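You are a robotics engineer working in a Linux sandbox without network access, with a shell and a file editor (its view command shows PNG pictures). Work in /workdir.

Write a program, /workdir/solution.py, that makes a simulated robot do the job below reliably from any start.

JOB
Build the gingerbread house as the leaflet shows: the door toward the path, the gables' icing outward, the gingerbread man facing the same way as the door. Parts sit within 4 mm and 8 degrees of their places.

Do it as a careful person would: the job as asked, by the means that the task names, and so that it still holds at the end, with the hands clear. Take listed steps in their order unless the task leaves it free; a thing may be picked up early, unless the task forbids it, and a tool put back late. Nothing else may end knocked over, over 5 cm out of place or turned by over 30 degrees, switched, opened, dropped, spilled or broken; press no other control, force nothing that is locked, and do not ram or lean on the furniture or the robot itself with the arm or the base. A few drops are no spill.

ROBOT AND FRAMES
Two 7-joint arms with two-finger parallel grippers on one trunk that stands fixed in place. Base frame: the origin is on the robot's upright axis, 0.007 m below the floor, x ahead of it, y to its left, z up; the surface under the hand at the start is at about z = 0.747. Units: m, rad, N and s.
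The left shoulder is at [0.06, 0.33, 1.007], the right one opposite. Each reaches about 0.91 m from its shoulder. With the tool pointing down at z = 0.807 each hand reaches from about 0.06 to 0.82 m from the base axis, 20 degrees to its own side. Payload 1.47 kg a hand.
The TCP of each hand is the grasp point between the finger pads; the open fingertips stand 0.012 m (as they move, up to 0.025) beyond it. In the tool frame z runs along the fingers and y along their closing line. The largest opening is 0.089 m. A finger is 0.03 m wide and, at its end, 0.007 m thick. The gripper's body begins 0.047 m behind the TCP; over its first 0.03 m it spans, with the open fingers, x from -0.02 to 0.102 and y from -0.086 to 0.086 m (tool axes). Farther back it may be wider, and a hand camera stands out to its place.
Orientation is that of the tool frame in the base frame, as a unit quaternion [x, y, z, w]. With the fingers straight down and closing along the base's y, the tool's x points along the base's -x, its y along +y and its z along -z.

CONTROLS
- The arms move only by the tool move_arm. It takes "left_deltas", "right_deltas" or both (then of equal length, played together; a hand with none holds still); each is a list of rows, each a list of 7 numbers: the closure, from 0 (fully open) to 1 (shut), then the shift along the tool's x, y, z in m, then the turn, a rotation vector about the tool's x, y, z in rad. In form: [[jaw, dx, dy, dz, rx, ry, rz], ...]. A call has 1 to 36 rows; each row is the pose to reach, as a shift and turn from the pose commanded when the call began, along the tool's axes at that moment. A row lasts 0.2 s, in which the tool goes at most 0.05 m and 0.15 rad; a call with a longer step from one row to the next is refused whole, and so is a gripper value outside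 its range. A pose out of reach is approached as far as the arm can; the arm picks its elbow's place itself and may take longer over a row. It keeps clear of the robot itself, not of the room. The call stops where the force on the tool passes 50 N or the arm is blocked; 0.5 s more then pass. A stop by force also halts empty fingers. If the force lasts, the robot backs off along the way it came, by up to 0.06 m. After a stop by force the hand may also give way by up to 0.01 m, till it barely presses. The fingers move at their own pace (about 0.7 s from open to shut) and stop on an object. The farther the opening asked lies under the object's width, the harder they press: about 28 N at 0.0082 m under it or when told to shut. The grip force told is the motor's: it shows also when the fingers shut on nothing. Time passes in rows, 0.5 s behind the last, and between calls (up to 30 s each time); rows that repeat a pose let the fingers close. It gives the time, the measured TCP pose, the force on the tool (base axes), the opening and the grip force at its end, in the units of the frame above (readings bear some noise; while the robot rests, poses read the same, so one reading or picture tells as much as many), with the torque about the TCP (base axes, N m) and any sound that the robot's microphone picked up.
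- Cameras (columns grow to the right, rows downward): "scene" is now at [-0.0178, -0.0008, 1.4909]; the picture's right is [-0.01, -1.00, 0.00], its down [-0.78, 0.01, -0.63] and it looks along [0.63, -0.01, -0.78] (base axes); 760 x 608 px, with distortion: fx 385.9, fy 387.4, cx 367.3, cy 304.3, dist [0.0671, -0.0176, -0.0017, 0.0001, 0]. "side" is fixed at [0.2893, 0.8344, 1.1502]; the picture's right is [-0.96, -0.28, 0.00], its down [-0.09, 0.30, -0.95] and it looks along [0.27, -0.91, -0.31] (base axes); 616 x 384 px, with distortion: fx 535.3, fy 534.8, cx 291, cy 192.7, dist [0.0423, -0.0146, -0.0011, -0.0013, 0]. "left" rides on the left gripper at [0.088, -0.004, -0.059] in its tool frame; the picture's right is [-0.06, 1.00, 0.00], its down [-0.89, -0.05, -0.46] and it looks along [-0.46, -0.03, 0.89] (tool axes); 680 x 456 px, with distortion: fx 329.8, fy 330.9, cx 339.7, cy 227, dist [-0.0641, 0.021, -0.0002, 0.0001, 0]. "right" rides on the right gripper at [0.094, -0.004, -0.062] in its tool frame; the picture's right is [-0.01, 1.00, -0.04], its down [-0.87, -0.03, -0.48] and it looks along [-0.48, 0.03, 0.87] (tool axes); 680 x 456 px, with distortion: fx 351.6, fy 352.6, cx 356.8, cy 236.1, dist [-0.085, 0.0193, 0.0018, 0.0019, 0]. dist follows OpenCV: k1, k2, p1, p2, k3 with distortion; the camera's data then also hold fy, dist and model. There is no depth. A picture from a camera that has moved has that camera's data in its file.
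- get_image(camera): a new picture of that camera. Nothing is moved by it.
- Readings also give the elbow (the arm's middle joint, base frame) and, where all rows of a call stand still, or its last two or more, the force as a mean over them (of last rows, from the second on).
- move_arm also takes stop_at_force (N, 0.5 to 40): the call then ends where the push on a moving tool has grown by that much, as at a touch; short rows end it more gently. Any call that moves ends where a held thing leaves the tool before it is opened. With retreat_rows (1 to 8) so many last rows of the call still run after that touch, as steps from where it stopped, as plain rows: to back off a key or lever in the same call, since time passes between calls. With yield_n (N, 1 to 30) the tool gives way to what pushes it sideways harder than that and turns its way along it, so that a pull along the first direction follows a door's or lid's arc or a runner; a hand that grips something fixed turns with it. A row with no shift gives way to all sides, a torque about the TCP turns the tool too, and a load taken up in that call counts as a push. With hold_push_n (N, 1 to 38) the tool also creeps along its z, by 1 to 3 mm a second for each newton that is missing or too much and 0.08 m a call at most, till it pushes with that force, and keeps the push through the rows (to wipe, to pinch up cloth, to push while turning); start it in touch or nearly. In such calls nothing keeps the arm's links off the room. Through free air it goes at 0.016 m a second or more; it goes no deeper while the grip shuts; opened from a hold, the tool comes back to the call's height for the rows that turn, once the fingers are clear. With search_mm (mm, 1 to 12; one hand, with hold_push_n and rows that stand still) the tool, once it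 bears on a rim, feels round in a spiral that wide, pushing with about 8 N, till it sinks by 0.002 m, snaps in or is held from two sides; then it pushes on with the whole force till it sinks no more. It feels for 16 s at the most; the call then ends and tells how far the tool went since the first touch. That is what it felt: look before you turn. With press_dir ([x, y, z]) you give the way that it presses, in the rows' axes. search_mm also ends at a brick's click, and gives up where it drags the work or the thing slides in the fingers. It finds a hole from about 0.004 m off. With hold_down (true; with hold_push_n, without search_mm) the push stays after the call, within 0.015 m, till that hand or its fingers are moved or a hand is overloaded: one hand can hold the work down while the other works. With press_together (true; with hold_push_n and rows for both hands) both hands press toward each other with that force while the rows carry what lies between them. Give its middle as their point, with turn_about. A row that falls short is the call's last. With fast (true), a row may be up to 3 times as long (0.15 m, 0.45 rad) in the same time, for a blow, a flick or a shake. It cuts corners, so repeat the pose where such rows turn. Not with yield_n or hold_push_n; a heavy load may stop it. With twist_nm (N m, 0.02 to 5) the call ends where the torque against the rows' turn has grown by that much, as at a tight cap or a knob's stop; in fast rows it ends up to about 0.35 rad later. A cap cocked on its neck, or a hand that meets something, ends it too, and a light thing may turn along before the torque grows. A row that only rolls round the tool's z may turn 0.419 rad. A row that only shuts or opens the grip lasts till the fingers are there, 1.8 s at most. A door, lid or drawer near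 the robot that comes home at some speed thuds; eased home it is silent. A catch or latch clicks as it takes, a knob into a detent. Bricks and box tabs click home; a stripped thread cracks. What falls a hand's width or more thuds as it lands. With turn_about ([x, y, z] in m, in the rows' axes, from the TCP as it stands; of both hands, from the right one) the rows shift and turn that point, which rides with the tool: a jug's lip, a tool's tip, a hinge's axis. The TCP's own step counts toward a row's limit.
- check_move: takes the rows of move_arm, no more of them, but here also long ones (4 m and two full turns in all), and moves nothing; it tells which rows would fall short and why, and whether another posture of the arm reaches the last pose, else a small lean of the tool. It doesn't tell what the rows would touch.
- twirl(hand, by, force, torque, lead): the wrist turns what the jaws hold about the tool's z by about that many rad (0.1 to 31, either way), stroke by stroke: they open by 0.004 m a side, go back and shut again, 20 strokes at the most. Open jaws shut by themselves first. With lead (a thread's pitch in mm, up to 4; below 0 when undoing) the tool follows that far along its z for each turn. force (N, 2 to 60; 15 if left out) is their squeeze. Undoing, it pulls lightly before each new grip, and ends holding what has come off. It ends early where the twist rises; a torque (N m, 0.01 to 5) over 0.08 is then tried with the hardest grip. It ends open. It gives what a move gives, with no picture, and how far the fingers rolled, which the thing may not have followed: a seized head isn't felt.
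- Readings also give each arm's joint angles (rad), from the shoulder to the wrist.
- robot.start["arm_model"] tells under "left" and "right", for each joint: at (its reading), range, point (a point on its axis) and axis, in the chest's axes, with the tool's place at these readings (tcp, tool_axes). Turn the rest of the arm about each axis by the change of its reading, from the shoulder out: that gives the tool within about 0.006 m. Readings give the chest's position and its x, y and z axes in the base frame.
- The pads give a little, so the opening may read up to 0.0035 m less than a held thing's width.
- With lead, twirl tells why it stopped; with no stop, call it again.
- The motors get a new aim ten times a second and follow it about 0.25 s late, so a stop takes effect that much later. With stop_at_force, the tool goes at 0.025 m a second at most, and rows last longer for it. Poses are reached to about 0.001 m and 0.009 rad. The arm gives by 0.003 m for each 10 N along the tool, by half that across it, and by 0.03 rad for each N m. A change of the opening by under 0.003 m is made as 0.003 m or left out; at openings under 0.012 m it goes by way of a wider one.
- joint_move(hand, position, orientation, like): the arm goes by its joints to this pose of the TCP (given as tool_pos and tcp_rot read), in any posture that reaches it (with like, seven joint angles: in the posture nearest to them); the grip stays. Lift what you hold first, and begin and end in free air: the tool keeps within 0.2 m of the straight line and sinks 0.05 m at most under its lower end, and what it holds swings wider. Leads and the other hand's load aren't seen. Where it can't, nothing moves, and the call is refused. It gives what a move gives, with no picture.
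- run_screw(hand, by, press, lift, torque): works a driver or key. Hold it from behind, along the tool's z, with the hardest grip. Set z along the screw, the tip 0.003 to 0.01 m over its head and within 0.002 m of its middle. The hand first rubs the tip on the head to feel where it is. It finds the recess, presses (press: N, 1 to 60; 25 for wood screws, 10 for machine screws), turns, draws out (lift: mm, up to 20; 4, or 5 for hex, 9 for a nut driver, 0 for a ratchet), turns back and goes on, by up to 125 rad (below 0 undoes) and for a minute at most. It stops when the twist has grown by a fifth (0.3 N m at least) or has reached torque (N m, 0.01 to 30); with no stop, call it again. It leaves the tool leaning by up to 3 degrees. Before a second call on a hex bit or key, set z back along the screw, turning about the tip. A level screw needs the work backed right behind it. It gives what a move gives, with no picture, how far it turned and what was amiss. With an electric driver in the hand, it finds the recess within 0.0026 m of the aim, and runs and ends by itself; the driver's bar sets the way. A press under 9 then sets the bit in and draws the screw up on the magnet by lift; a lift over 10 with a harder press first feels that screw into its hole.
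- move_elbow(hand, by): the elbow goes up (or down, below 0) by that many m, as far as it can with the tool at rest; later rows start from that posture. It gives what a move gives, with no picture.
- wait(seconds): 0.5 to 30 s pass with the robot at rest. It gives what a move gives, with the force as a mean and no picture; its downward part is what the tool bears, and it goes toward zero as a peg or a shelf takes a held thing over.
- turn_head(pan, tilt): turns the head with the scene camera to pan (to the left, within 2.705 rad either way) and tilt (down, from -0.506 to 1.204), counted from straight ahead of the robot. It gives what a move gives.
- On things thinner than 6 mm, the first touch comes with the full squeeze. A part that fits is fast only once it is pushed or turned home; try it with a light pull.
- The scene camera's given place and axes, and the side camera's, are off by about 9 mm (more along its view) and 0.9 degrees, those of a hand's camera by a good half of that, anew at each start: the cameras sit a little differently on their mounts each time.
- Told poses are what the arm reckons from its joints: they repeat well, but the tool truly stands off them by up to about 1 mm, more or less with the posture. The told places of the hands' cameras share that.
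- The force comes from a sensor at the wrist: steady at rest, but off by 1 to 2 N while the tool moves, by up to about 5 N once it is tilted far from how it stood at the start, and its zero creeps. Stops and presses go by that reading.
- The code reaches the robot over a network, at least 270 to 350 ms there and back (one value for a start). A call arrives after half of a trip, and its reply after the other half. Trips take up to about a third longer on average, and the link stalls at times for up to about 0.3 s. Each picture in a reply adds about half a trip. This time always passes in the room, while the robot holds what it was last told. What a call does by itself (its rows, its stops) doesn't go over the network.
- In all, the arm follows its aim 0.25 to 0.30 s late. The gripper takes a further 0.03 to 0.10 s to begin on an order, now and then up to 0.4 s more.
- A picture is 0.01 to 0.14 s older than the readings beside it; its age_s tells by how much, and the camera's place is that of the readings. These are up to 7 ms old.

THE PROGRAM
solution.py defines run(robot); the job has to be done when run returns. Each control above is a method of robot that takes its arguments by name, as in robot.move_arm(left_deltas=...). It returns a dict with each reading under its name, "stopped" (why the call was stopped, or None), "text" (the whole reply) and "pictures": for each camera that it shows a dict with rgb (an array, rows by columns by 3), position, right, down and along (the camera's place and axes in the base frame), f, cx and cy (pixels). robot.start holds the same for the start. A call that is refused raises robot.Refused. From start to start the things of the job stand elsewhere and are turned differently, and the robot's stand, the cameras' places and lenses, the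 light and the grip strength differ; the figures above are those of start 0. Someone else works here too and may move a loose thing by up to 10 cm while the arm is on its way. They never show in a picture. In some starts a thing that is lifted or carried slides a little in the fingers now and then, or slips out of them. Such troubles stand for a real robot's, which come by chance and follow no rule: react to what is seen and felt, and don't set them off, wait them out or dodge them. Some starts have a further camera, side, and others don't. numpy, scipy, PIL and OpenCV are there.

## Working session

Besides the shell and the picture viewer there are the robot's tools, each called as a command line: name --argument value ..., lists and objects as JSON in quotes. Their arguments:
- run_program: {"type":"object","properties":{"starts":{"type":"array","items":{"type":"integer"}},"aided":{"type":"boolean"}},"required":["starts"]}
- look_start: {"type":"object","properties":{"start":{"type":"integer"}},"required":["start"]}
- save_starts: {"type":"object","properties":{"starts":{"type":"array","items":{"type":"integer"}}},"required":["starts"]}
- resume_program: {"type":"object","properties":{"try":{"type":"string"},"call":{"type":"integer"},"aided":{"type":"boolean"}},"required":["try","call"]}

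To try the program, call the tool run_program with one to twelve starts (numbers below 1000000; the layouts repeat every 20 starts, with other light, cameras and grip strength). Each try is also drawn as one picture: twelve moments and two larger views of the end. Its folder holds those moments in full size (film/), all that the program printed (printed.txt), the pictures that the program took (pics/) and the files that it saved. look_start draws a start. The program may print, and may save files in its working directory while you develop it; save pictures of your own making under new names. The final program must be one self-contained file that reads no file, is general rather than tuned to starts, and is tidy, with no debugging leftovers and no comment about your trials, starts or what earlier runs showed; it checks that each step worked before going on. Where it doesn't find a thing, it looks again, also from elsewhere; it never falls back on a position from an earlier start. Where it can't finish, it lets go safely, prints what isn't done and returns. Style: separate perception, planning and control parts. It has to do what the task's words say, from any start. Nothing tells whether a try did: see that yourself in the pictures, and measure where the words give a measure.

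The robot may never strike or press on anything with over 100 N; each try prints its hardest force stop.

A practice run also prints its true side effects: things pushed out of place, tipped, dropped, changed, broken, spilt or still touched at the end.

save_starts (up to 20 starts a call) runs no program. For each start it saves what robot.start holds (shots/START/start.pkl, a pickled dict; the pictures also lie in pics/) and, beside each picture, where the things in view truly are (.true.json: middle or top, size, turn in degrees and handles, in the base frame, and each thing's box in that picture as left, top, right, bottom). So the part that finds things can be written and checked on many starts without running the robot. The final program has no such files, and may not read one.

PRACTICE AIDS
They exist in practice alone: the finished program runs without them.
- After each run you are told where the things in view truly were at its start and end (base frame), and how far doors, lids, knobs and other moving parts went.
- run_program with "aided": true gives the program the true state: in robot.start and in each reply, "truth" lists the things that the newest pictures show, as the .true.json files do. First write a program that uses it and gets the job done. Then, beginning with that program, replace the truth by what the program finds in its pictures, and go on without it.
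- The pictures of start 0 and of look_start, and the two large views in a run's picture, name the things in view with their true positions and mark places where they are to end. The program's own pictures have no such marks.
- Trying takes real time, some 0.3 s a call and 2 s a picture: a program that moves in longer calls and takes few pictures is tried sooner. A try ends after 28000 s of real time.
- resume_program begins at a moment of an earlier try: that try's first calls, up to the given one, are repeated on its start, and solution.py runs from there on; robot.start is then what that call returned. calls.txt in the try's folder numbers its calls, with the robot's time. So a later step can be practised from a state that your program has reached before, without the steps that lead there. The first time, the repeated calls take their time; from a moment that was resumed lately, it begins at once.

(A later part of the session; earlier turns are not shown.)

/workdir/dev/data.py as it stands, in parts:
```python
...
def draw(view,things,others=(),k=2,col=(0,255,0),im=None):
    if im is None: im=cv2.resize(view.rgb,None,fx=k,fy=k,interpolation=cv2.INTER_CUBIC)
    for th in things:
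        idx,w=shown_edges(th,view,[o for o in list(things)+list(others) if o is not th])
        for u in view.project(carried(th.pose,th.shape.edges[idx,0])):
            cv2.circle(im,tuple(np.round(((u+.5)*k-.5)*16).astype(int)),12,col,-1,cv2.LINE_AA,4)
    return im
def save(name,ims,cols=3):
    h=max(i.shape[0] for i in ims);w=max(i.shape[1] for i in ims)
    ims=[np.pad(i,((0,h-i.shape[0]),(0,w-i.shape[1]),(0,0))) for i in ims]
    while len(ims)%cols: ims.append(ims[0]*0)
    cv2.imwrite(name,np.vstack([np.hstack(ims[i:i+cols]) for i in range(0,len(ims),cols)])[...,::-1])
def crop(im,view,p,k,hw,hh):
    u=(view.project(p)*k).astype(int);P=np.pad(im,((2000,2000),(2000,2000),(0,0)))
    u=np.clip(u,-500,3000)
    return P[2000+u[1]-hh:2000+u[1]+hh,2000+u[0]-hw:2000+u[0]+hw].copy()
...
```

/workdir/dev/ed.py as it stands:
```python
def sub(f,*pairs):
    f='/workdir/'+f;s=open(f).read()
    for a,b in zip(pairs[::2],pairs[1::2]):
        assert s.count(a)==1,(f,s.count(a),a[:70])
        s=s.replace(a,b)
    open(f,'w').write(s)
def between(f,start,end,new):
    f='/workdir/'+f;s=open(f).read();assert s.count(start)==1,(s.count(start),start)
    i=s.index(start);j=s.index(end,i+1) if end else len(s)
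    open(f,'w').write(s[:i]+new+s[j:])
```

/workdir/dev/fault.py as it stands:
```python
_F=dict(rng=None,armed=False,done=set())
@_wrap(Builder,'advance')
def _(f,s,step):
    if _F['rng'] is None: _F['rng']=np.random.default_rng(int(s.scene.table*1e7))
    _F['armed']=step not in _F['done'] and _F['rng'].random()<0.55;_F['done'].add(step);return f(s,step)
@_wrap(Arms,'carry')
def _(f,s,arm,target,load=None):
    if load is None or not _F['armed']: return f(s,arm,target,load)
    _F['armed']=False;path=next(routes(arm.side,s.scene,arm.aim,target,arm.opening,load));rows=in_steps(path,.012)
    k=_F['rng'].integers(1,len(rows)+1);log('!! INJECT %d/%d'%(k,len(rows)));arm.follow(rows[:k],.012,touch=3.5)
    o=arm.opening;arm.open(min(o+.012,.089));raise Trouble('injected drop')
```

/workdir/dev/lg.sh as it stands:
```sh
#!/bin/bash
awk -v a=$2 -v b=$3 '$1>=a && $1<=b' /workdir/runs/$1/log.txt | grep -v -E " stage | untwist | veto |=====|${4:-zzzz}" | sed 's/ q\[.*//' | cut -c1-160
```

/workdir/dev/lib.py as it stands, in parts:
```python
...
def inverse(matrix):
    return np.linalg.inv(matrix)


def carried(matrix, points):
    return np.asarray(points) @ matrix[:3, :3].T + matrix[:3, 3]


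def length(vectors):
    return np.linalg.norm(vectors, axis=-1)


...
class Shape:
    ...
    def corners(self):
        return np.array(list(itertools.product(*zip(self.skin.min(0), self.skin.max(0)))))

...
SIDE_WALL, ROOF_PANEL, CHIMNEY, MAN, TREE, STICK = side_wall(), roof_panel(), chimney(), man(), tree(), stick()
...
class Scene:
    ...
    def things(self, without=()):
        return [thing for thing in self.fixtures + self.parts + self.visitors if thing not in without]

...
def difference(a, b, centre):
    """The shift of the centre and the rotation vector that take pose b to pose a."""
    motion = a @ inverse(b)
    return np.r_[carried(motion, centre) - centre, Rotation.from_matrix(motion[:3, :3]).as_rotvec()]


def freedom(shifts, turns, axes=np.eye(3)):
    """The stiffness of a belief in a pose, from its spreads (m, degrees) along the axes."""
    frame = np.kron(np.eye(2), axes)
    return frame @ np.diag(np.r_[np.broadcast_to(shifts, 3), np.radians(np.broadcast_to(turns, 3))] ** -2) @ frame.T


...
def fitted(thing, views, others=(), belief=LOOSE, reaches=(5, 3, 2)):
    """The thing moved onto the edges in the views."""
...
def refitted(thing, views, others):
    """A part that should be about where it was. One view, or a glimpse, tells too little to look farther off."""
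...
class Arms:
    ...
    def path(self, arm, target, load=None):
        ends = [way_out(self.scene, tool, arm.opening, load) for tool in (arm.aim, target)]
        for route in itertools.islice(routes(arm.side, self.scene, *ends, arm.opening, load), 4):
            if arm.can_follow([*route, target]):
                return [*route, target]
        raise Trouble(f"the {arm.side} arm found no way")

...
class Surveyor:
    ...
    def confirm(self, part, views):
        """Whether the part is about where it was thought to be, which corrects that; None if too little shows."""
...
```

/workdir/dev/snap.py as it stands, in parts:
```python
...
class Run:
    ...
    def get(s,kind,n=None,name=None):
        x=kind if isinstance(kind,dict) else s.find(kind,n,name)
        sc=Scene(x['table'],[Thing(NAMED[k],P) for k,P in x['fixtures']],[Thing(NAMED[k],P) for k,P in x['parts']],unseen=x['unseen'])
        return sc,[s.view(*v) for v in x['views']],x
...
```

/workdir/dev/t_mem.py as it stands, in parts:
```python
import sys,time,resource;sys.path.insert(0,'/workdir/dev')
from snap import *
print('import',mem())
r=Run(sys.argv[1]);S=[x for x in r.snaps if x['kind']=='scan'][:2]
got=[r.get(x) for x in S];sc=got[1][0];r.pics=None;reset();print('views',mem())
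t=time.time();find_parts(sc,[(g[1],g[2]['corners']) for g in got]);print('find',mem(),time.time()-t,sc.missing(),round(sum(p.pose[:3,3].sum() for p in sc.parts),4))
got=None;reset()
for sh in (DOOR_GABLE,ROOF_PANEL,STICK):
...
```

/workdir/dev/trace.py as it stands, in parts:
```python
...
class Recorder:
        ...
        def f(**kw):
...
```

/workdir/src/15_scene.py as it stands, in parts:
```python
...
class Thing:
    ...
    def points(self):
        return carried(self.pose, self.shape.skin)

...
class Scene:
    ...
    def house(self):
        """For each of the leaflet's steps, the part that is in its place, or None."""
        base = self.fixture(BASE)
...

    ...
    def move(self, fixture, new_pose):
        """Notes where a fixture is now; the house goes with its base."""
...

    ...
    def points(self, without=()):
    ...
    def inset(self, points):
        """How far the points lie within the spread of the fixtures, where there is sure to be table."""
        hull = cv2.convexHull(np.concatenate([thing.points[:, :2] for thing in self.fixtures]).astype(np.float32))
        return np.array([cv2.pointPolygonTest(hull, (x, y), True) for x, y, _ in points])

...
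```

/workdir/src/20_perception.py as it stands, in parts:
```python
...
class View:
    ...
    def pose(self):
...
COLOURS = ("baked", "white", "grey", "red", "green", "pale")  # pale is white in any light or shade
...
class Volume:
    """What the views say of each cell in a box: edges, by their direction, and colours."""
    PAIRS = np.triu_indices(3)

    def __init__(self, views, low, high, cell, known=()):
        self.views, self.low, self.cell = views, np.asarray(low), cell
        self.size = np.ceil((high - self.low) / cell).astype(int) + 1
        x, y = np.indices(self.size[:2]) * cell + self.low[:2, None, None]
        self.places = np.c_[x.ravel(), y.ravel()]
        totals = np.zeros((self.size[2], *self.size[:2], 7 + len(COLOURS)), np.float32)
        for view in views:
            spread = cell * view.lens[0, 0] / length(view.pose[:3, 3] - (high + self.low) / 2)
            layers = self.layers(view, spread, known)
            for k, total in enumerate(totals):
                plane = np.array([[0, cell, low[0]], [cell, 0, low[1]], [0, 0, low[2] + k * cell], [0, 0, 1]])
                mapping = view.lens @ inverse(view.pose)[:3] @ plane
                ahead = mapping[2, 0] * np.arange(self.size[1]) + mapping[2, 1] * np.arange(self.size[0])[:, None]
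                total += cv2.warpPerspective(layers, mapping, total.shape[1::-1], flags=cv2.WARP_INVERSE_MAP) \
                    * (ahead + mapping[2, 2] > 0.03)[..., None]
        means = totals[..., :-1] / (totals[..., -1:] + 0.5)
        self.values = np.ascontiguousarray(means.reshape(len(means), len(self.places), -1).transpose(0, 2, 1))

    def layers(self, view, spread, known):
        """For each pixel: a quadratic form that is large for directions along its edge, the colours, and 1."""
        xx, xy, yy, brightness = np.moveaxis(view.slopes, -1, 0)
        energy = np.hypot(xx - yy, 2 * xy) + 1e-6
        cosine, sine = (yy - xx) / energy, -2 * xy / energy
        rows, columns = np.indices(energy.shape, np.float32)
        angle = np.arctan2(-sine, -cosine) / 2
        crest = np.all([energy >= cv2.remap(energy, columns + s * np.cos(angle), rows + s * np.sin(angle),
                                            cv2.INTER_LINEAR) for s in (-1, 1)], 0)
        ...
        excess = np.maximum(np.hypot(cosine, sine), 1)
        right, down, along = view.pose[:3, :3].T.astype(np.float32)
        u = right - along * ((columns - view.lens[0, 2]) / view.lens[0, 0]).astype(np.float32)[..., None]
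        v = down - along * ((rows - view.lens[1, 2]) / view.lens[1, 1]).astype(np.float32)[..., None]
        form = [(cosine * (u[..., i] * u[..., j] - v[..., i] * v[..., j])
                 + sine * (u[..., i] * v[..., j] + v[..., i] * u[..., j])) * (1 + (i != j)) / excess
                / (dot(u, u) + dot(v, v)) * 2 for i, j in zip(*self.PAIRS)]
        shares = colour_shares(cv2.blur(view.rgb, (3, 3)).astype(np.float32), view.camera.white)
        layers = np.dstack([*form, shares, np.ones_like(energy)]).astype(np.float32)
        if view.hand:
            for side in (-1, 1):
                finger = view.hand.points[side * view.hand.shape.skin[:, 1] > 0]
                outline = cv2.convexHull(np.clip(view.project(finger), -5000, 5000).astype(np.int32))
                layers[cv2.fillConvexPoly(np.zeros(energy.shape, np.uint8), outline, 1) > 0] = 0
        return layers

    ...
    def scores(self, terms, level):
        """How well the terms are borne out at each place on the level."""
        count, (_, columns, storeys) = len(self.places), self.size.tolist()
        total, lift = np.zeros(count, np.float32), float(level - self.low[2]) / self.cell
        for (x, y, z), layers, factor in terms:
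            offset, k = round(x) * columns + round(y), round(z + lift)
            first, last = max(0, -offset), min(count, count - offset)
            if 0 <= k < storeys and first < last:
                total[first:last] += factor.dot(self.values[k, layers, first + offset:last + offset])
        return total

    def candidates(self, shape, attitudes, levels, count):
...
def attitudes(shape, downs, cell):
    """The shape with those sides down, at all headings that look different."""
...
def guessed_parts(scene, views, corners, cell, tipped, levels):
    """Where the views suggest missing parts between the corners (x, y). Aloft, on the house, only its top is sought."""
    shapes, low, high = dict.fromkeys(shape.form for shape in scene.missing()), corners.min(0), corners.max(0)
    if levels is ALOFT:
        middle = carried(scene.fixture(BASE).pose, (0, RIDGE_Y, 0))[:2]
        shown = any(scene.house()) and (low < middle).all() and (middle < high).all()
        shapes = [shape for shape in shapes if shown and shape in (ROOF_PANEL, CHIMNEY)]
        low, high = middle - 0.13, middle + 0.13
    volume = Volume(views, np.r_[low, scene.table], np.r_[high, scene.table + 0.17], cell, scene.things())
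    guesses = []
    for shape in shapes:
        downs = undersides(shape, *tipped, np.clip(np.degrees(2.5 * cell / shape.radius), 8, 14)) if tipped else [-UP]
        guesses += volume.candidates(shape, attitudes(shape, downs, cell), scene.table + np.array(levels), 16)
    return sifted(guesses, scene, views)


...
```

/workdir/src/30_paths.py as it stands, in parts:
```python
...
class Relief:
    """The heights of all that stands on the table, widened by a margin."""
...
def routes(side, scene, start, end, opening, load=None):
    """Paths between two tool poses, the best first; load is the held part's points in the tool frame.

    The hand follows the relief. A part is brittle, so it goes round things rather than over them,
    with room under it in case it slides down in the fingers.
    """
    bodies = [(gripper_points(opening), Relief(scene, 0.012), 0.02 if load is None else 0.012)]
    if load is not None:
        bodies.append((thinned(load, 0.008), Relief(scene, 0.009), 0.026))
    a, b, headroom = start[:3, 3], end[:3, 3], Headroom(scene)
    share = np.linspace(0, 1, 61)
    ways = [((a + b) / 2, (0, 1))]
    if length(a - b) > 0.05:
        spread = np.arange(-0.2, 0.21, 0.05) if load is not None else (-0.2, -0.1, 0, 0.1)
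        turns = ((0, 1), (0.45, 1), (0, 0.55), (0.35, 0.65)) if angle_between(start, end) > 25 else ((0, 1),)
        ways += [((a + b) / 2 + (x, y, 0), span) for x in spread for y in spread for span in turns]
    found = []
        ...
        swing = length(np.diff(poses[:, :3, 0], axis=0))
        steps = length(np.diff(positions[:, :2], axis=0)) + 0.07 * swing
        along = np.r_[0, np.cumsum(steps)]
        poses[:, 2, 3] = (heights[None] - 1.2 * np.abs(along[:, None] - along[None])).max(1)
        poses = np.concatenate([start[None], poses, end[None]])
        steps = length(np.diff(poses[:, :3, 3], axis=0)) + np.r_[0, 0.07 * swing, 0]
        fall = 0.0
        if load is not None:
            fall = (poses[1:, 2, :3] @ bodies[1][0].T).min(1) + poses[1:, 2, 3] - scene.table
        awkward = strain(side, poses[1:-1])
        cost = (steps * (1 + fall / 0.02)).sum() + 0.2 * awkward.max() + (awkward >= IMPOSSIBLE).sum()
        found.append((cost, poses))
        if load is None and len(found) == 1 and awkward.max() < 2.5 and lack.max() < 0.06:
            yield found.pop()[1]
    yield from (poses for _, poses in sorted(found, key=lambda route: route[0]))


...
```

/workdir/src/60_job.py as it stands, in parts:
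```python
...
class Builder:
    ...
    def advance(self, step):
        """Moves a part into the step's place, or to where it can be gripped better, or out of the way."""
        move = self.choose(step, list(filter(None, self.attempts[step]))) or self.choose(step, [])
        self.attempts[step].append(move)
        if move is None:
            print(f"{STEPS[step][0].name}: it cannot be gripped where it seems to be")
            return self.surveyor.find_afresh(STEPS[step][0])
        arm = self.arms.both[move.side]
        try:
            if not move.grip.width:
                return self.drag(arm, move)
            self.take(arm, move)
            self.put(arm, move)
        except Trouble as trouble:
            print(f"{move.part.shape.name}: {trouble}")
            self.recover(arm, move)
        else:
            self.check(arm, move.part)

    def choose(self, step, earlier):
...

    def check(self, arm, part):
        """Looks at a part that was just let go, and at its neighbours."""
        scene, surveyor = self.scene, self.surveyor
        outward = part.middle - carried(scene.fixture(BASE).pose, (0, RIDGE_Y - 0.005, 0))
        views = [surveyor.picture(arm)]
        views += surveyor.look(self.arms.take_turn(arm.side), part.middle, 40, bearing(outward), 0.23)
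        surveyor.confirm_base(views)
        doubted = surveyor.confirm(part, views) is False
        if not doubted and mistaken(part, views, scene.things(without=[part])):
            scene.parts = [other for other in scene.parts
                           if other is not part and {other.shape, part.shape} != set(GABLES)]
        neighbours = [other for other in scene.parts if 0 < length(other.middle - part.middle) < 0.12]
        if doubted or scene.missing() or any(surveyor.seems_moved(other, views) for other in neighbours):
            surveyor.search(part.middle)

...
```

View /tmp/a.png

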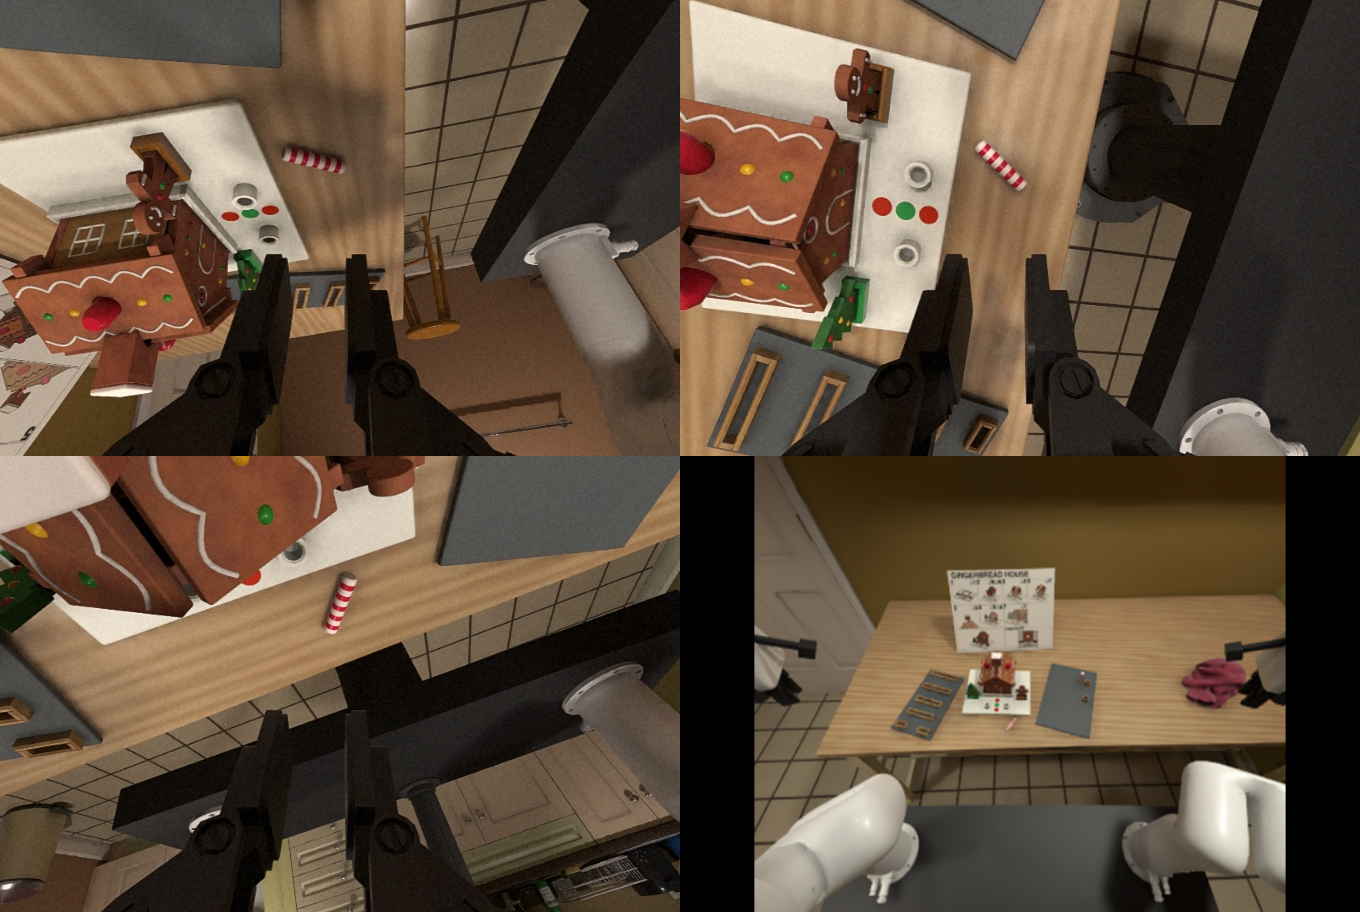

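```bash
cd /workdir && for s in 72 73 74 76; do echo == $s; grep -E " plan | lower " runs/034_start$s/log.txt | sed 's/ q\[.*//' | cut -c1-120 | awk '/ plan /{if(n>1||$5$6==prev&&0)printf "%s",buf; buf="";n=0} {buf=buf $0 "\n"} / lower /{n++} END{if(n>1)printf "%s",buf}'; grep " plan " runs/034_start$s/log.txt | awk '{printf "%s:%s ",$1,$5}'; echo; done; grep -h " final " runs/034*/log.txt | cut -c1-420 | head -3
```

```text
== 72
154 321 plan left side wall w8 pen0.0 cost 0.0 tilt 2>0 from [411.5 312.3 774.8] 12s
181 386 lower 11.8 err [-0.6 0.2 11.8][0.1 0.1 0.2]
186 393 lower 11.9 err [-0.5 0.2 11.9][0. 0.1 0.1]
191 402 lower -0.1 err [-0.5 -0.2 -0.1][-0. -0. -0.1]
95:door 125:window 154:side 200:side 235:roof 266:roof 297:roof 327:chimney 360:gingerbread 438:tree 474:peppermint 507:peppermint 
== 73
128 263 plan left window gable w8 pen0.0 cost 0.2 tilt 15>15 from [573.6 289.6 798.8] 2s
149 312 lower 9.4 err [ 0.8 -0.4 9.4][ 0.1 -0.1 0.3]
154 320 lower 9.2 err [0.8 0.1 9.1][ 0.1 -0.1 0.2]
159 328 lower 10.2 err [ 0.3 -0.1 10.2][ 0. 0. -0.2]
164 337 lower 0.1 err [ 0. -0.2 0.1][ 0.1 -0. -0.3]
96:door 128:window 174:side 210:side 248:roof 285:roof 320:chimney 356:gingerbread 393:tree 429:peppermint 463:peppermint 
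== 74
128 262 plan left window gable w8 pen0.0 cost 0.1 tilt 0>0 from [536.8 158.2 807.1] 2s
148 306 lower 9.0 err [ 0.1 -0.6 9. ][-0.2 -0.2 -0.1]
153 316 lower -0.6 err [ 0.3 -0.1 -0.6][-0. -0.1 0.2]
443 964 plan right peppermint stick w12 pen0.0 cost 0.0 tilt 0>0 from [ 446. -394.6 781.9] 35s
465 1017 lower 11.4 err [ 0.3 0.4 11.4][0.1 0.1 0.1]
470 1024 lower 12.4 err [-0. 0.5 12.4][-0. -0.1 0.1]
475 1034 lower 0.1 err [ 0.3 -0.1 0.1][ 0. -0.1 -0. ]
96:door 128:window 164:side 204:side 243:roof 275:roof 335:chimney 367:gingerbread 406:tree 443:peppermint 484:peppermint 
== 76
371 845 plan left gingerbread man w8 pen0.0 cost 0.0 tilt 1>0 from [555.2 -40. 777.4] 4s
394 891 lower 9.9 err [-0.2 0.3 9.9][-0.2 -0.1 -0.2]
399 899 lower 11.0 err [ 0.1 -0.3 11. ][-0.2 -0.1 -0.2]
404 908 lower 0.2 err [-0.5 0.4 0.2][ 0.3 0.1 -0.2]
97:door 129:window 160:side 198:side 235:roof 268:roof 300:chimney 334:gingerbread 371:gingerbread 413:tree 449:peppermint 482:peppermint 
491 1091 final [('door', [-0.1, -0.5, 0.2]), ('wind', [0.1, 0.1, -0.8]), ('side', [-0.5, 0.1, -0.3]), ('side', [0.8, 0.1, -0.4]), ('roof', [-0.4, 0.2, -0.0]), ('roof', [0.4, 1.8, -0.4]), ('chim', [0.1, 0.7, 0.2]), ('ging', [-0.7, 0.0, -0.3]), ('tree', [-0.5, 0.2, -0.4]), ('pepp', [-0.3, -0.4, -0.5]), ('pepp', [-0.2, -0.2, -0.5])]
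572 1149 final [('door', [0.2, -0.3, -0.5]), ('wind', [0.6, -0.1, -0.4]), ('side', [-0.6, 0.6, -0.7]), ('side', [0.3, 0.0, -0.6]), ('roof', [-1.0, 0.2, -0.7]), ('roof', [-0.3, 1.5, -0.8]), ('chim', [-0.5, 0.7, 0.2]), ('ging', [-0.1, 0.6, -0.5]), ('tree', [-0.6, -0.5, -0.6]), ('pepp', [-0.4, -0.0, -0.6]), ('pepp', [-0.2, 0.6, -0.5])]
498 1138 final [('door', [-0.1, -0.4, -0.4]), ('wind', [0.4, 0.0, -0.3]), ('side', [-0.8, 0.9, -0.1]), ('side', [0.9, 0.3, -0.6]), ('roof', [-0.6, 0.6, -0.8]), ('roof', [0.2, 0.7, -0.5]), ('chim', [-0.2, 0.2, -0.1]), ('ging', [0.0, -0.3, -0.3]), ('tree', [0.0, -0.4, -0.4]), ('pepp', [-0.3, -0.3, -0.6]), ('pepp', [-0.1, -0.5, -0.4])]
```

```bash
cd /workdir && dev/lg.sh 034_start72 266 327; echo; dev/lg.sh 034_start76 334 413
```

```text
266 563 plan left roof panel w19 pen0.6 cost 0.6 tilt 6>5 from [543.9 79. 837. ] 7s
269 572 refit roof panel 1 0.89 [0.6 0.2 0.3][-0.2 0. -0.1] tilt 35.6
271 574 refit roof panel 1 1.01 [ 0. -0.2 -0.1][-0.1 -0.1 -0.1] tilt 35.5
273 580 close True 0.0184 13.5
276 584 carry ok [541.9 88.1 899.4]
280 590 base True sh 0.47 1.14 [-0.8 0.4 -0. ][ 0. -0. 0.1]
280 590 anchor [-0.8 1.1 0.2][-0. 0. 0.2] slant 64
280 590 hand 2 1.01 [-0.4 -0. 0.6][-0.1 0.1 0.2] tilt 34.9
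284 594 base True sh 0.45 1.08 [ 0. 0.1 -0. ][-0. -0. -0.]
284 594 anchor [-0.7 1.2 0.2][-0. 0. 0.2] slant 64
284 594 hand 2 1.05 [-0.1 0.1 0.1][-0.1 0.1 0. ] tilt 34.8
286 603 lower -1.5 err [-2.3 0.1 -0.2][-0.2 0.2 0.1]
294 614 base True sh 0.52 1.15 [ 0.4 -0.5 0. ][-0. -0. -0.1]
294 614 refit roof panel 2 0.94 [-2.1 1.2 -1.1][ 0. -0.1 -0.1] tilt 35.1
294 614 refit door gable 2 0.79 [0.3 0.1 0.1][-0. 0.2 -0.3] tilt 0.1
294 614 refit window gable 2 0.45 [-0.3 -0.2 0.2][ 0. -0.1 -0.2] tilt 0.1
294 614 refit side wall 2 0.95 [-0.2 0.1 -0. ][ 0. 0.1 -0.2] tilt 0.5
297 624 plan right roof panel w19 pen0.1 cost 0.6 tilt 7>35 from [ 626.4 -262.3 753.3] 9s
301 632 refit roof panel 1 1.03 [0.1 0. 0. ][ 0. 0. -0.1] tilt 6.9
303 635 refit roof panel 1 0.99 [0. 0. 0.][ 0.2 0. -0.2] tilt 7.0
305 640 close True 0.0184 13.4
308 658 carry ok [522.6 -3.3 893.4]
312 664 base True sh 0.37 1.19 [0.8 0.4 0.1][-0. -0. -0.1]
312 664 anchor [-0.1 0.4 -0.4][-0. 0. 0.1] slant 63
312 664 hand 2 0.86 [-0. 0.3 0.5][ 0.2 -0.2 0.2] tilt 35.1
316 669 base True sh 0.38 1.19 [0.1 0.2 0.1][-0. -0. -0.]
316 669 anchor [-0. 0.5 -0.2][-0. 0. 0.] slant 63
316 669 hand 2 0.86 [-0. -0.1 0.1][ 0.1 -0.1 0. ] tilt 34.7
318 677 lower -0.6 err [-0.2 -0.7 -0.5][ 0.1 -0.1 -0.1]
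326 692 base True sh 0.53 1.11 [ 0.2 -0.5 -0.1][-0. 0. -0.1]
326 692 refit roof panel 2 1.09 [-2.6 -0.7 -1.6][0.2 0.2 0.3] tilt 34.8
326 692 refit roof panel 2 1.05 [-0. -0. 0.6][ 0.2 -0.5 0.4] tilt 35.7
327 692 plan right chimney w26 pen0.0 cost 0.0 tilt 0>0 from [ 391.8 -261.3 761.1] 5s

334 758 plan left gingerbread man w8 pen0.0 cost 0.0 tilt 0>0 from [398.3 359.8 778.7] 7s
338 767 refit gingerbread man 1 1.05 [-0.2 0.3 0. ][-0. -0.1 -0.1] tilt 0.4
340 769 refit gingerbread man 1 1.04 [0.2 0. 0. ][0. 0. 0.] tilt 0.4
342 774 close True 0.008 18.9
346 799 carry ok [531.9 -50.1 839.9]
350 804 base True sh 0.33 0.95 [ 1.1 -1. 0. ][-0. 0. -0.]
350 804 anchor [ 0.1 -0.4 -0.6][0. 0. 0.2] slant 47
350 804 hand 2 0.87 [2. 0. 1.8][ 0. -0.2 0.1] tilt 0.5
354 809 base True sh 0.30 0.87 [0.6 0.2 0. ][-0. 0. 0.]
354 809 anchor [ 0.5 -0.2 -0.7][0. 0. 0.2] slant 47
354 809 hand 2 0.93 [ 0.1 -0. 0.1][ 0.1 -0. 0. ] tilt 0.1
357 814 base True sh 0.39 0.88 [-0.6 0.1 0. ][-0. 0. -0.]
357 814 anchor [ 0.1 -0.1 -0.6][0. 0. 0.2] slant 47
357 814 hand 2 0.92 [ 0. -0. 0.][0.1 0. 0. ] tilt 0.1
359 821 lower 1.5 err [0.3 0.2 1.5][ 0.1 0. -0.2]
370 845 base True sh 0.66 0.80 [-0.2 -0.3 0.1][-0. 0. 0.1]
370 845 refit gingerbread man 2 0.87 [-1.8 0.6 -3.2][ 0.7 0.5 -0.2] tilt 0.8
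370 845 icing False 3.8 [3.8, 0.0]
370 845 refit roof panel 2 0.78 [-0.3 0.4 -0.5][-0.1 0.1 -0.2] tilt 34.9
371 845 plan left gingerbread man w8 pen0.0 cost 0.0 tilt 1>0 from [555.2 -40. 777.4] 4s
374 852 refit gingerbread man 1 0.81 [-0.5 -0.4 0. ][ 0. -0.1 0.1] tilt 0.8
376 855 refit gingerbread man 1 0.86 [ 0. -0.2 0. ][-0.1 0. 0.5] tilt 0.7
378 860 close True 0.008 18.1
381 870 carry ok [529.6 -50.6 839.7]
385 875 base True sh 0.32 0.94 [ 0.6 -0.2 0. ][ 0. 0. -0.]
385 875 anchor [ 0.2 -0.5 -0.9][0. 0. 0.1] slant 46
385 875 hand 2 1.00 [2.4 0.1 3.4][-0. -0.3 -0.1] tilt 0.3
389 880 base True sh 0.30 0.92 [ 0.1 -0. 0.1][0. 0. 0.1]
389 880 anchor [ 0.2 -0.4 -0.9][0. 0. 0.2] slant 46
389 880 hand 2 0.90 [0.1 0.1 0.1][ 0. -0. -0.1] tilt 0.3
392 884 base True sh 0.39 0.93 [-0.2 0.5 0. ][ 0. 0. -0.1]
392 884 anchor [ 0.1 -0.1 -0.8][0. 0. 0.2] slant 46
392 884 hand 2 0.91 [0.1 0. 0.1][ 0. -0. -0.] tilt 0.3
394 891 lower 9.9 err [-0.2 0.3 9.9][-0.2 -0.1 -0.2]
397 893 base True sh 0.40 0.94 [0.2 0.2 0. ][ 0. 0. -0.]
397 893 anchor [ 0.2 0. -0.8][0. 0. 0.2] slant 46
397 893 hand 2 0.97 [ 0. -0.1 0. ][ 0. 0. -0.] tilt 0.3
399 899 lower 11.0 err [ 0.1 -0.3 11. ][-0.2 -0.1 -0.2]
402 900 base True sh 0.40 0.91 [ 0. -0. 0.][0. 0. 0.]
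402 900 anchor [ 0.2 0. -0.8][0. 0. 0.2] slant 46
402 900 hand 2 0.99 [0. 0. 0.][ 0. 0. -0.] tilt 0.3
404 908 lower 0.2 err [-0.5 0.4 0.2][ 0.3 0.1 -0.2]
412 920 base True sh 0.58 0.98 [-0.8 -0.5 0. ][-0. 0. -0.1]
412 920 refit gingerbread man 2 0.93 [-0. -0.1 -0.2][-0. -0. 0.3] tilt 0.0
412 920 icing False 3.8 [3.8, 0.0]
412 920 refit roof panel 2 0.97 [ 0.1 0.1 -1.4][-0.3 0.1 -0.1] tilt 34.9
413 920 plan left tree w8 pen0.1 cost 0.2 tilt 15>15 from [367.4 279.2 782.2] 8s
```

```bash
cd /workdir && dev/lg.sh 034_start72 244 265; cat > /tmp/t1.py <<'E'
import sys;sys.path.insert(0,'/workdir/dev')
from snap import *
r=Run('034_start76');ims=[]
for n in (370,412):
    sc,views,x=r.get('refit',n,'gingerbread man');th=next(p for p in sc.parts if p.shape is MAN);o=sc.things(without=[th])
    f0=fitted(th,views,o,freedom(0.001,(0.7,0.7,1.5)),(4,3,2));f=refitted(th,views,o);print(f0.score,f.score,difference(f0.pose,th.pose,th.middle)*1e3)
    for v in views:
        ims.append(crop(draw(v,[],k=4),v,th.middle,4,220,260));ims.append(crop(draw(v,[f],o,k=4),v,th.middle,4,220,260))
save('/tmp/a.png',ims,4)
E
python3 /tmp/t1.py
```

```text
247 530 carry ok [543.1 90.4 893.7]
251 535 base True sh 0.39 1.27 [ 0.1 -0.6 -0.1][0. 0. 0.]
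251 535 anchor [-0.6 0.4 -0.1][-0. 0. 0.1] slant 64
251 535 hand 2 0.92 [-0.1 0. 0.5][-0.3 0.4 0.3] tilt 35.5
255 540 base True sh 0.41 1.31 [ 0.5 -0. -0.1][0. 0. 0.]
255 540 anchor [-0.2 0.4 -0.3][-0. 0. 0.1] slant 64
255 540 hand 2 0.99 [-0.1 0. 0.2][-0. 0.2 -0. ] tilt 35.7
257 548 lower -1.3 err [ 1.8 -0.1 -0.3][ 0.3 0. -0.2]
265 563 base True sh 0.55 1.22 [-0.2 0.1 -0.1][ 0. -0. 0.]
265 563 refit roof panel 2 0.90 [ 2.1 -5.1 -0.6][0.2 0.5 0.1] tilt 35.5
265 563 refit door gable 2 0.82 [0.5 0. 0.1][-0. 0.1 -0.2] tilt 0.1
265 563 refit window gable 2 0.83 [-0.5 -0.3 0.1][-0.1 -0.1 -0.1] tilt 0.2
265 563 refit side wall 2 0.94 [-0.2 0.2 0.2][-0.1 0. 0. ] tilt 0.1
265 563 refit side wall 2 0.92 [-0.3 0.1 -0. ][ 0. 0. -0.] tilt 0.5
0.6658722662248433 0.8660567345198015 [-0.21  0.44 -0.34 -1.8  -1.3  -7.45]
0.9272360308984805 0.9272360308984805 [-0.1   0.04 -0.2  -0.05  0.64  5.59]
```

View /tmp/a.png

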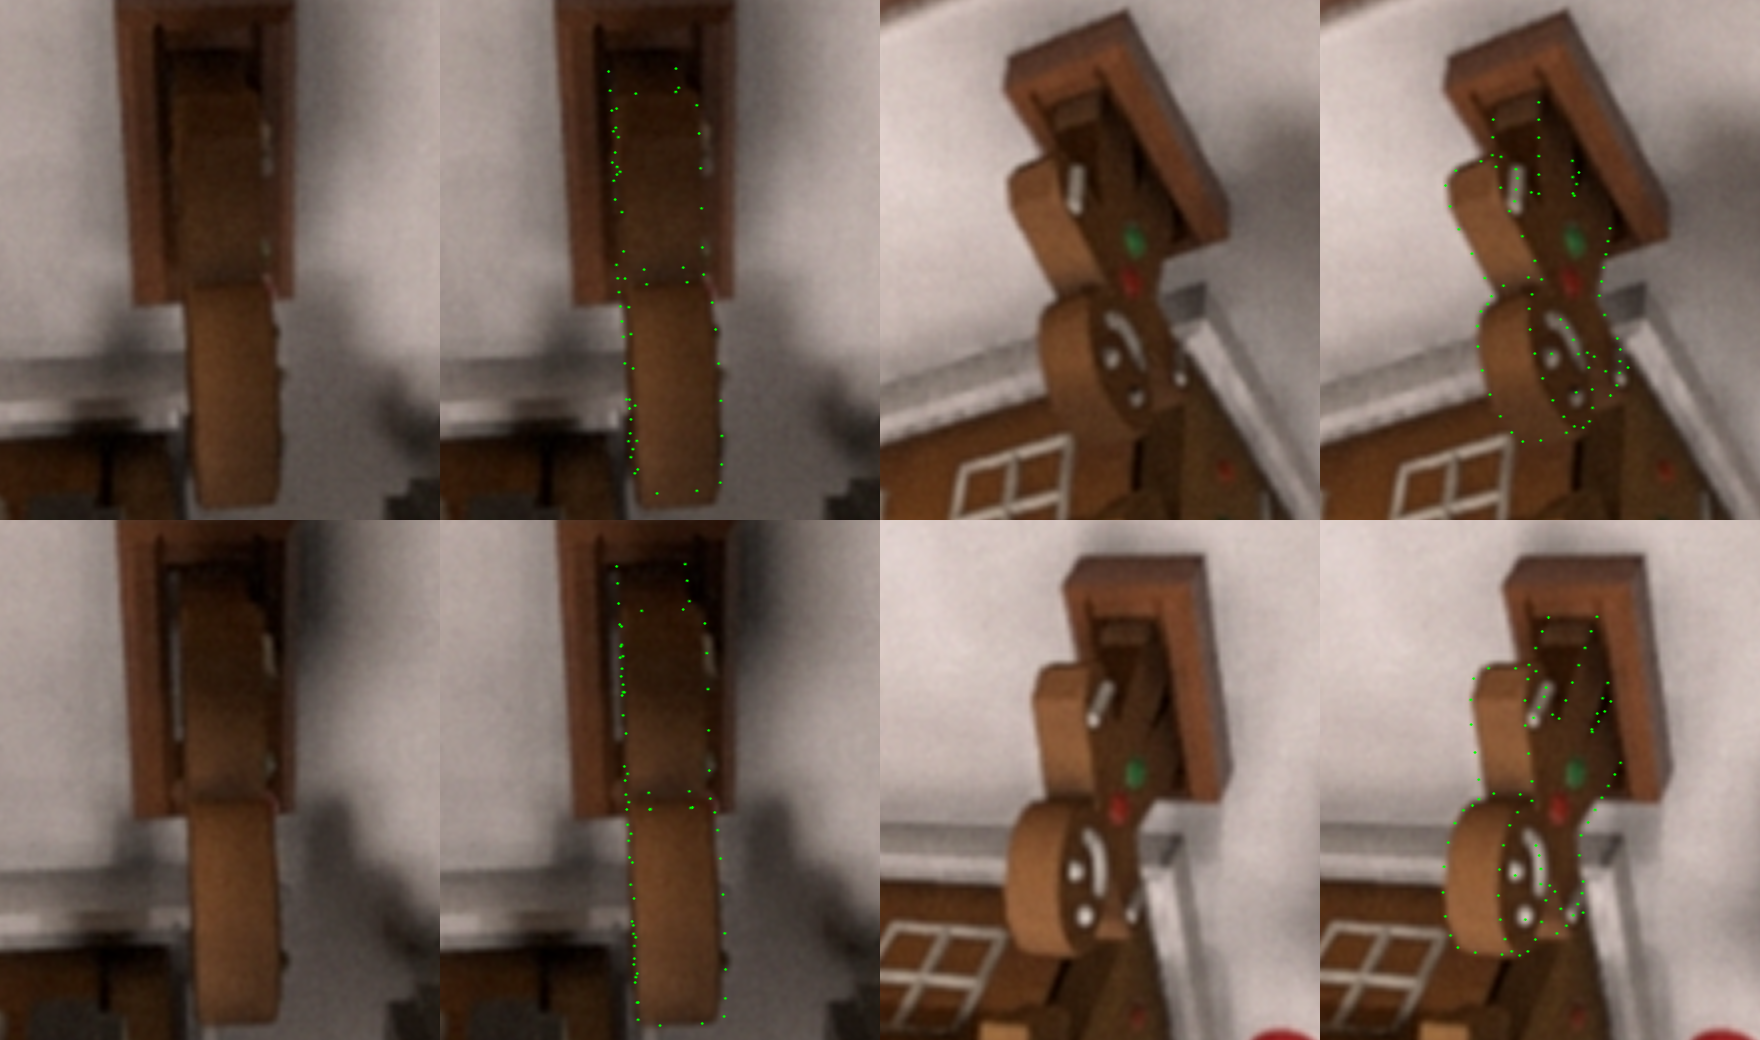

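```bash
cd /workdir/dev && cat > /tmp/e.py <<'E'
import sys;sys.path.insert(0,'/workdir/dev')
from ed import *
between('src/20_perception.py','        totals = np.zeros((self.size[2], *self.size[:2]','    def layers(self','''        totals = np.zeros((self.size[2], *self.size[:2], 7 + len(COLOURS)), np.int16)
        for view in views:
            spread = cell * view.lens[0, 0] / length(view.pose[:3, 3] - (high + self.low) / 2)
            layers = self.layers(view, spread, known)
            for k, total in enumerate(totals):
                plane = np.array([[0, cell, low[0]], [cell, 0, low[1]], [0, 0, low[2] + k * cell], [0, 0, 1]])
                mapping = view.lens @ inverse(view.pose)[:3] @ plane
                ahead = mapping[2, 0] * np.arange(self.size[1]) + mapping[2, 1] * np.arange(self.size[0])[:, None]
                warped = cv2.warpPerspective(layers, mapping, total.shape[1::-1], flags=cv2.WARP_INVERSE_MAP)
                total += warped * (ahead + mapping[2, 2] > 0.03)[..., None]
        self.values = totals.reshape(len(totals), -1, len(self.places))  # the means take the totals' memory
        for means, total in zip(self.values, totals.reshape(len(totals), len(self.places), -1)):
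            means[:] = (self.ONE * (total / (total[:, -1:] + 0.5 * self.ONE))).T

''')
sub('src/20_perception.py','    PAIRS = np.triu_indices(3)\n','    PAIRS = np.triu_indices(3)\n    ONE = 1000  # values are kept as small whole numbers, in this unit\n',
'''        layers = np.dstack([*form, shares, np.ones_like(energy)]).astype(np.float32)
''','''        layers = np.dstack([(self.ONE * layer).astype(np.int16) for layer in (*form, shares, np.ones_like(energy))])
''','''first + offset:last + offset])
        return total
''','''first + offset:last + offset])
        return total / self.ONE
''')
sub('src/15_scene.py','''        hull = cv2.convexHull(np.concatenate([thing.points[:, :2] for thing in self.fixtures]).astype(np.float32))
''','''        corners = np.concatenate([carried(thing.pose, thing.shape.corners) for thing in self.fixtures])
        hull = cv2.convexHull(corners[:, :2].astype(np.float32))
''')
sub('src/30_paths.py','Relief(scene, 0.009), 0.026))','Relief(scene, 0.009), 0.033))',
'''poses[1:, 2, 3] - scene.table
''','''poses[1:, 2, 3] - scene.table
            fall += 2 * np.maximum(0, 0.02 - scene.inset(poses[1:, :3, 3]))
''','''    The hand follows the relief. A part is brittle, so it goes round things rather than over them,
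    with room under it in case it slides down in the fingers.
''','''    The hand follows the relief. A part is brittle, so it goes round things rather than over them,
    away from the table's edge, and with room under it in case it slides down in the fingers.
''')
sub('src/60_job.py','            self.check(arm, move.part)\n','            self.check(arm, move)\n',
'''    def check(self, arm, part):
        """Looks at a part that was just let go, and at its neighbours."""
        scene, surveyor = self.scene, self.surveyor
''','''    def check(self, arm, move):
        """Looks at a part that was just let go and at its neighbours; from all sides, if anything seems amiss."""
        scene, surveyor, part = self.scene, self.surveyor, move.part
''','''        doubted = surveyor.confirm(part, views) is False
''','''        doubted = surveyor.confirm(part, views) is False or (move.final and part not in scene.house())
''')
E
python3 /tmp/e.py && cd .. && python3 build.py dev/trace.py && python3 dev/t_mem.py 034_start78
```

```text
import {'VmHWM:': 84, 'VmRSS:': 84}
views {'VmHWM:': 237, 'VmRSS:': 237}
find {'VmHWM:': 348, 'VmRSS:': 243} 22.67784571647644 [] 14.2923
door gable 728 {'VmHWM:': 102, 'VmRSS:': 102} 0.6385915279388428
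roof panel 1030 {'VmHWM:': 102, 'VmRSS:': 102} 1.6591408252716064
peppermint stick 766 {'VmHWM:': 102, 'VmRSS:': 102} 0.43200063705444336
```

```bash
cd /workdir/dev && cat > /tmp/e.py <<'E'
import sys;sys.path.insert(0,'/workdir/dev')
from ed import *
sub('src/20_perception.py','''    volume = Volume(views, np.r_[low, scene.table], np.r_[high, scene.table + 0.17], cell, scene.things())
''','''    levels = scene.table + np.array(levels)
    volume = Volume(views, np.r_[low, scene.table], np.r_[high, levels[-1] + 0.115], cell, scene.things())
''','attitudes(shape, downs, cell), scene.table + np.array(levels), 16)','attitudes(shape, downs, cell), levels, 16)')
E
python3 /tmp/e.py && cd .. && python3 build.py dev/trace.py dev/fault.py && python3 dev/t_mem.py 034_start78 | head -3
```

```text
import {'VmHWM:': 84, 'VmRSS:': 84}
views {'VmHWM:': 237, 'VmRSS:': 237}
find {'VmHWM:': 325, 'VmRSS:': 240} 22.888315439224243 [] 14.2923
```

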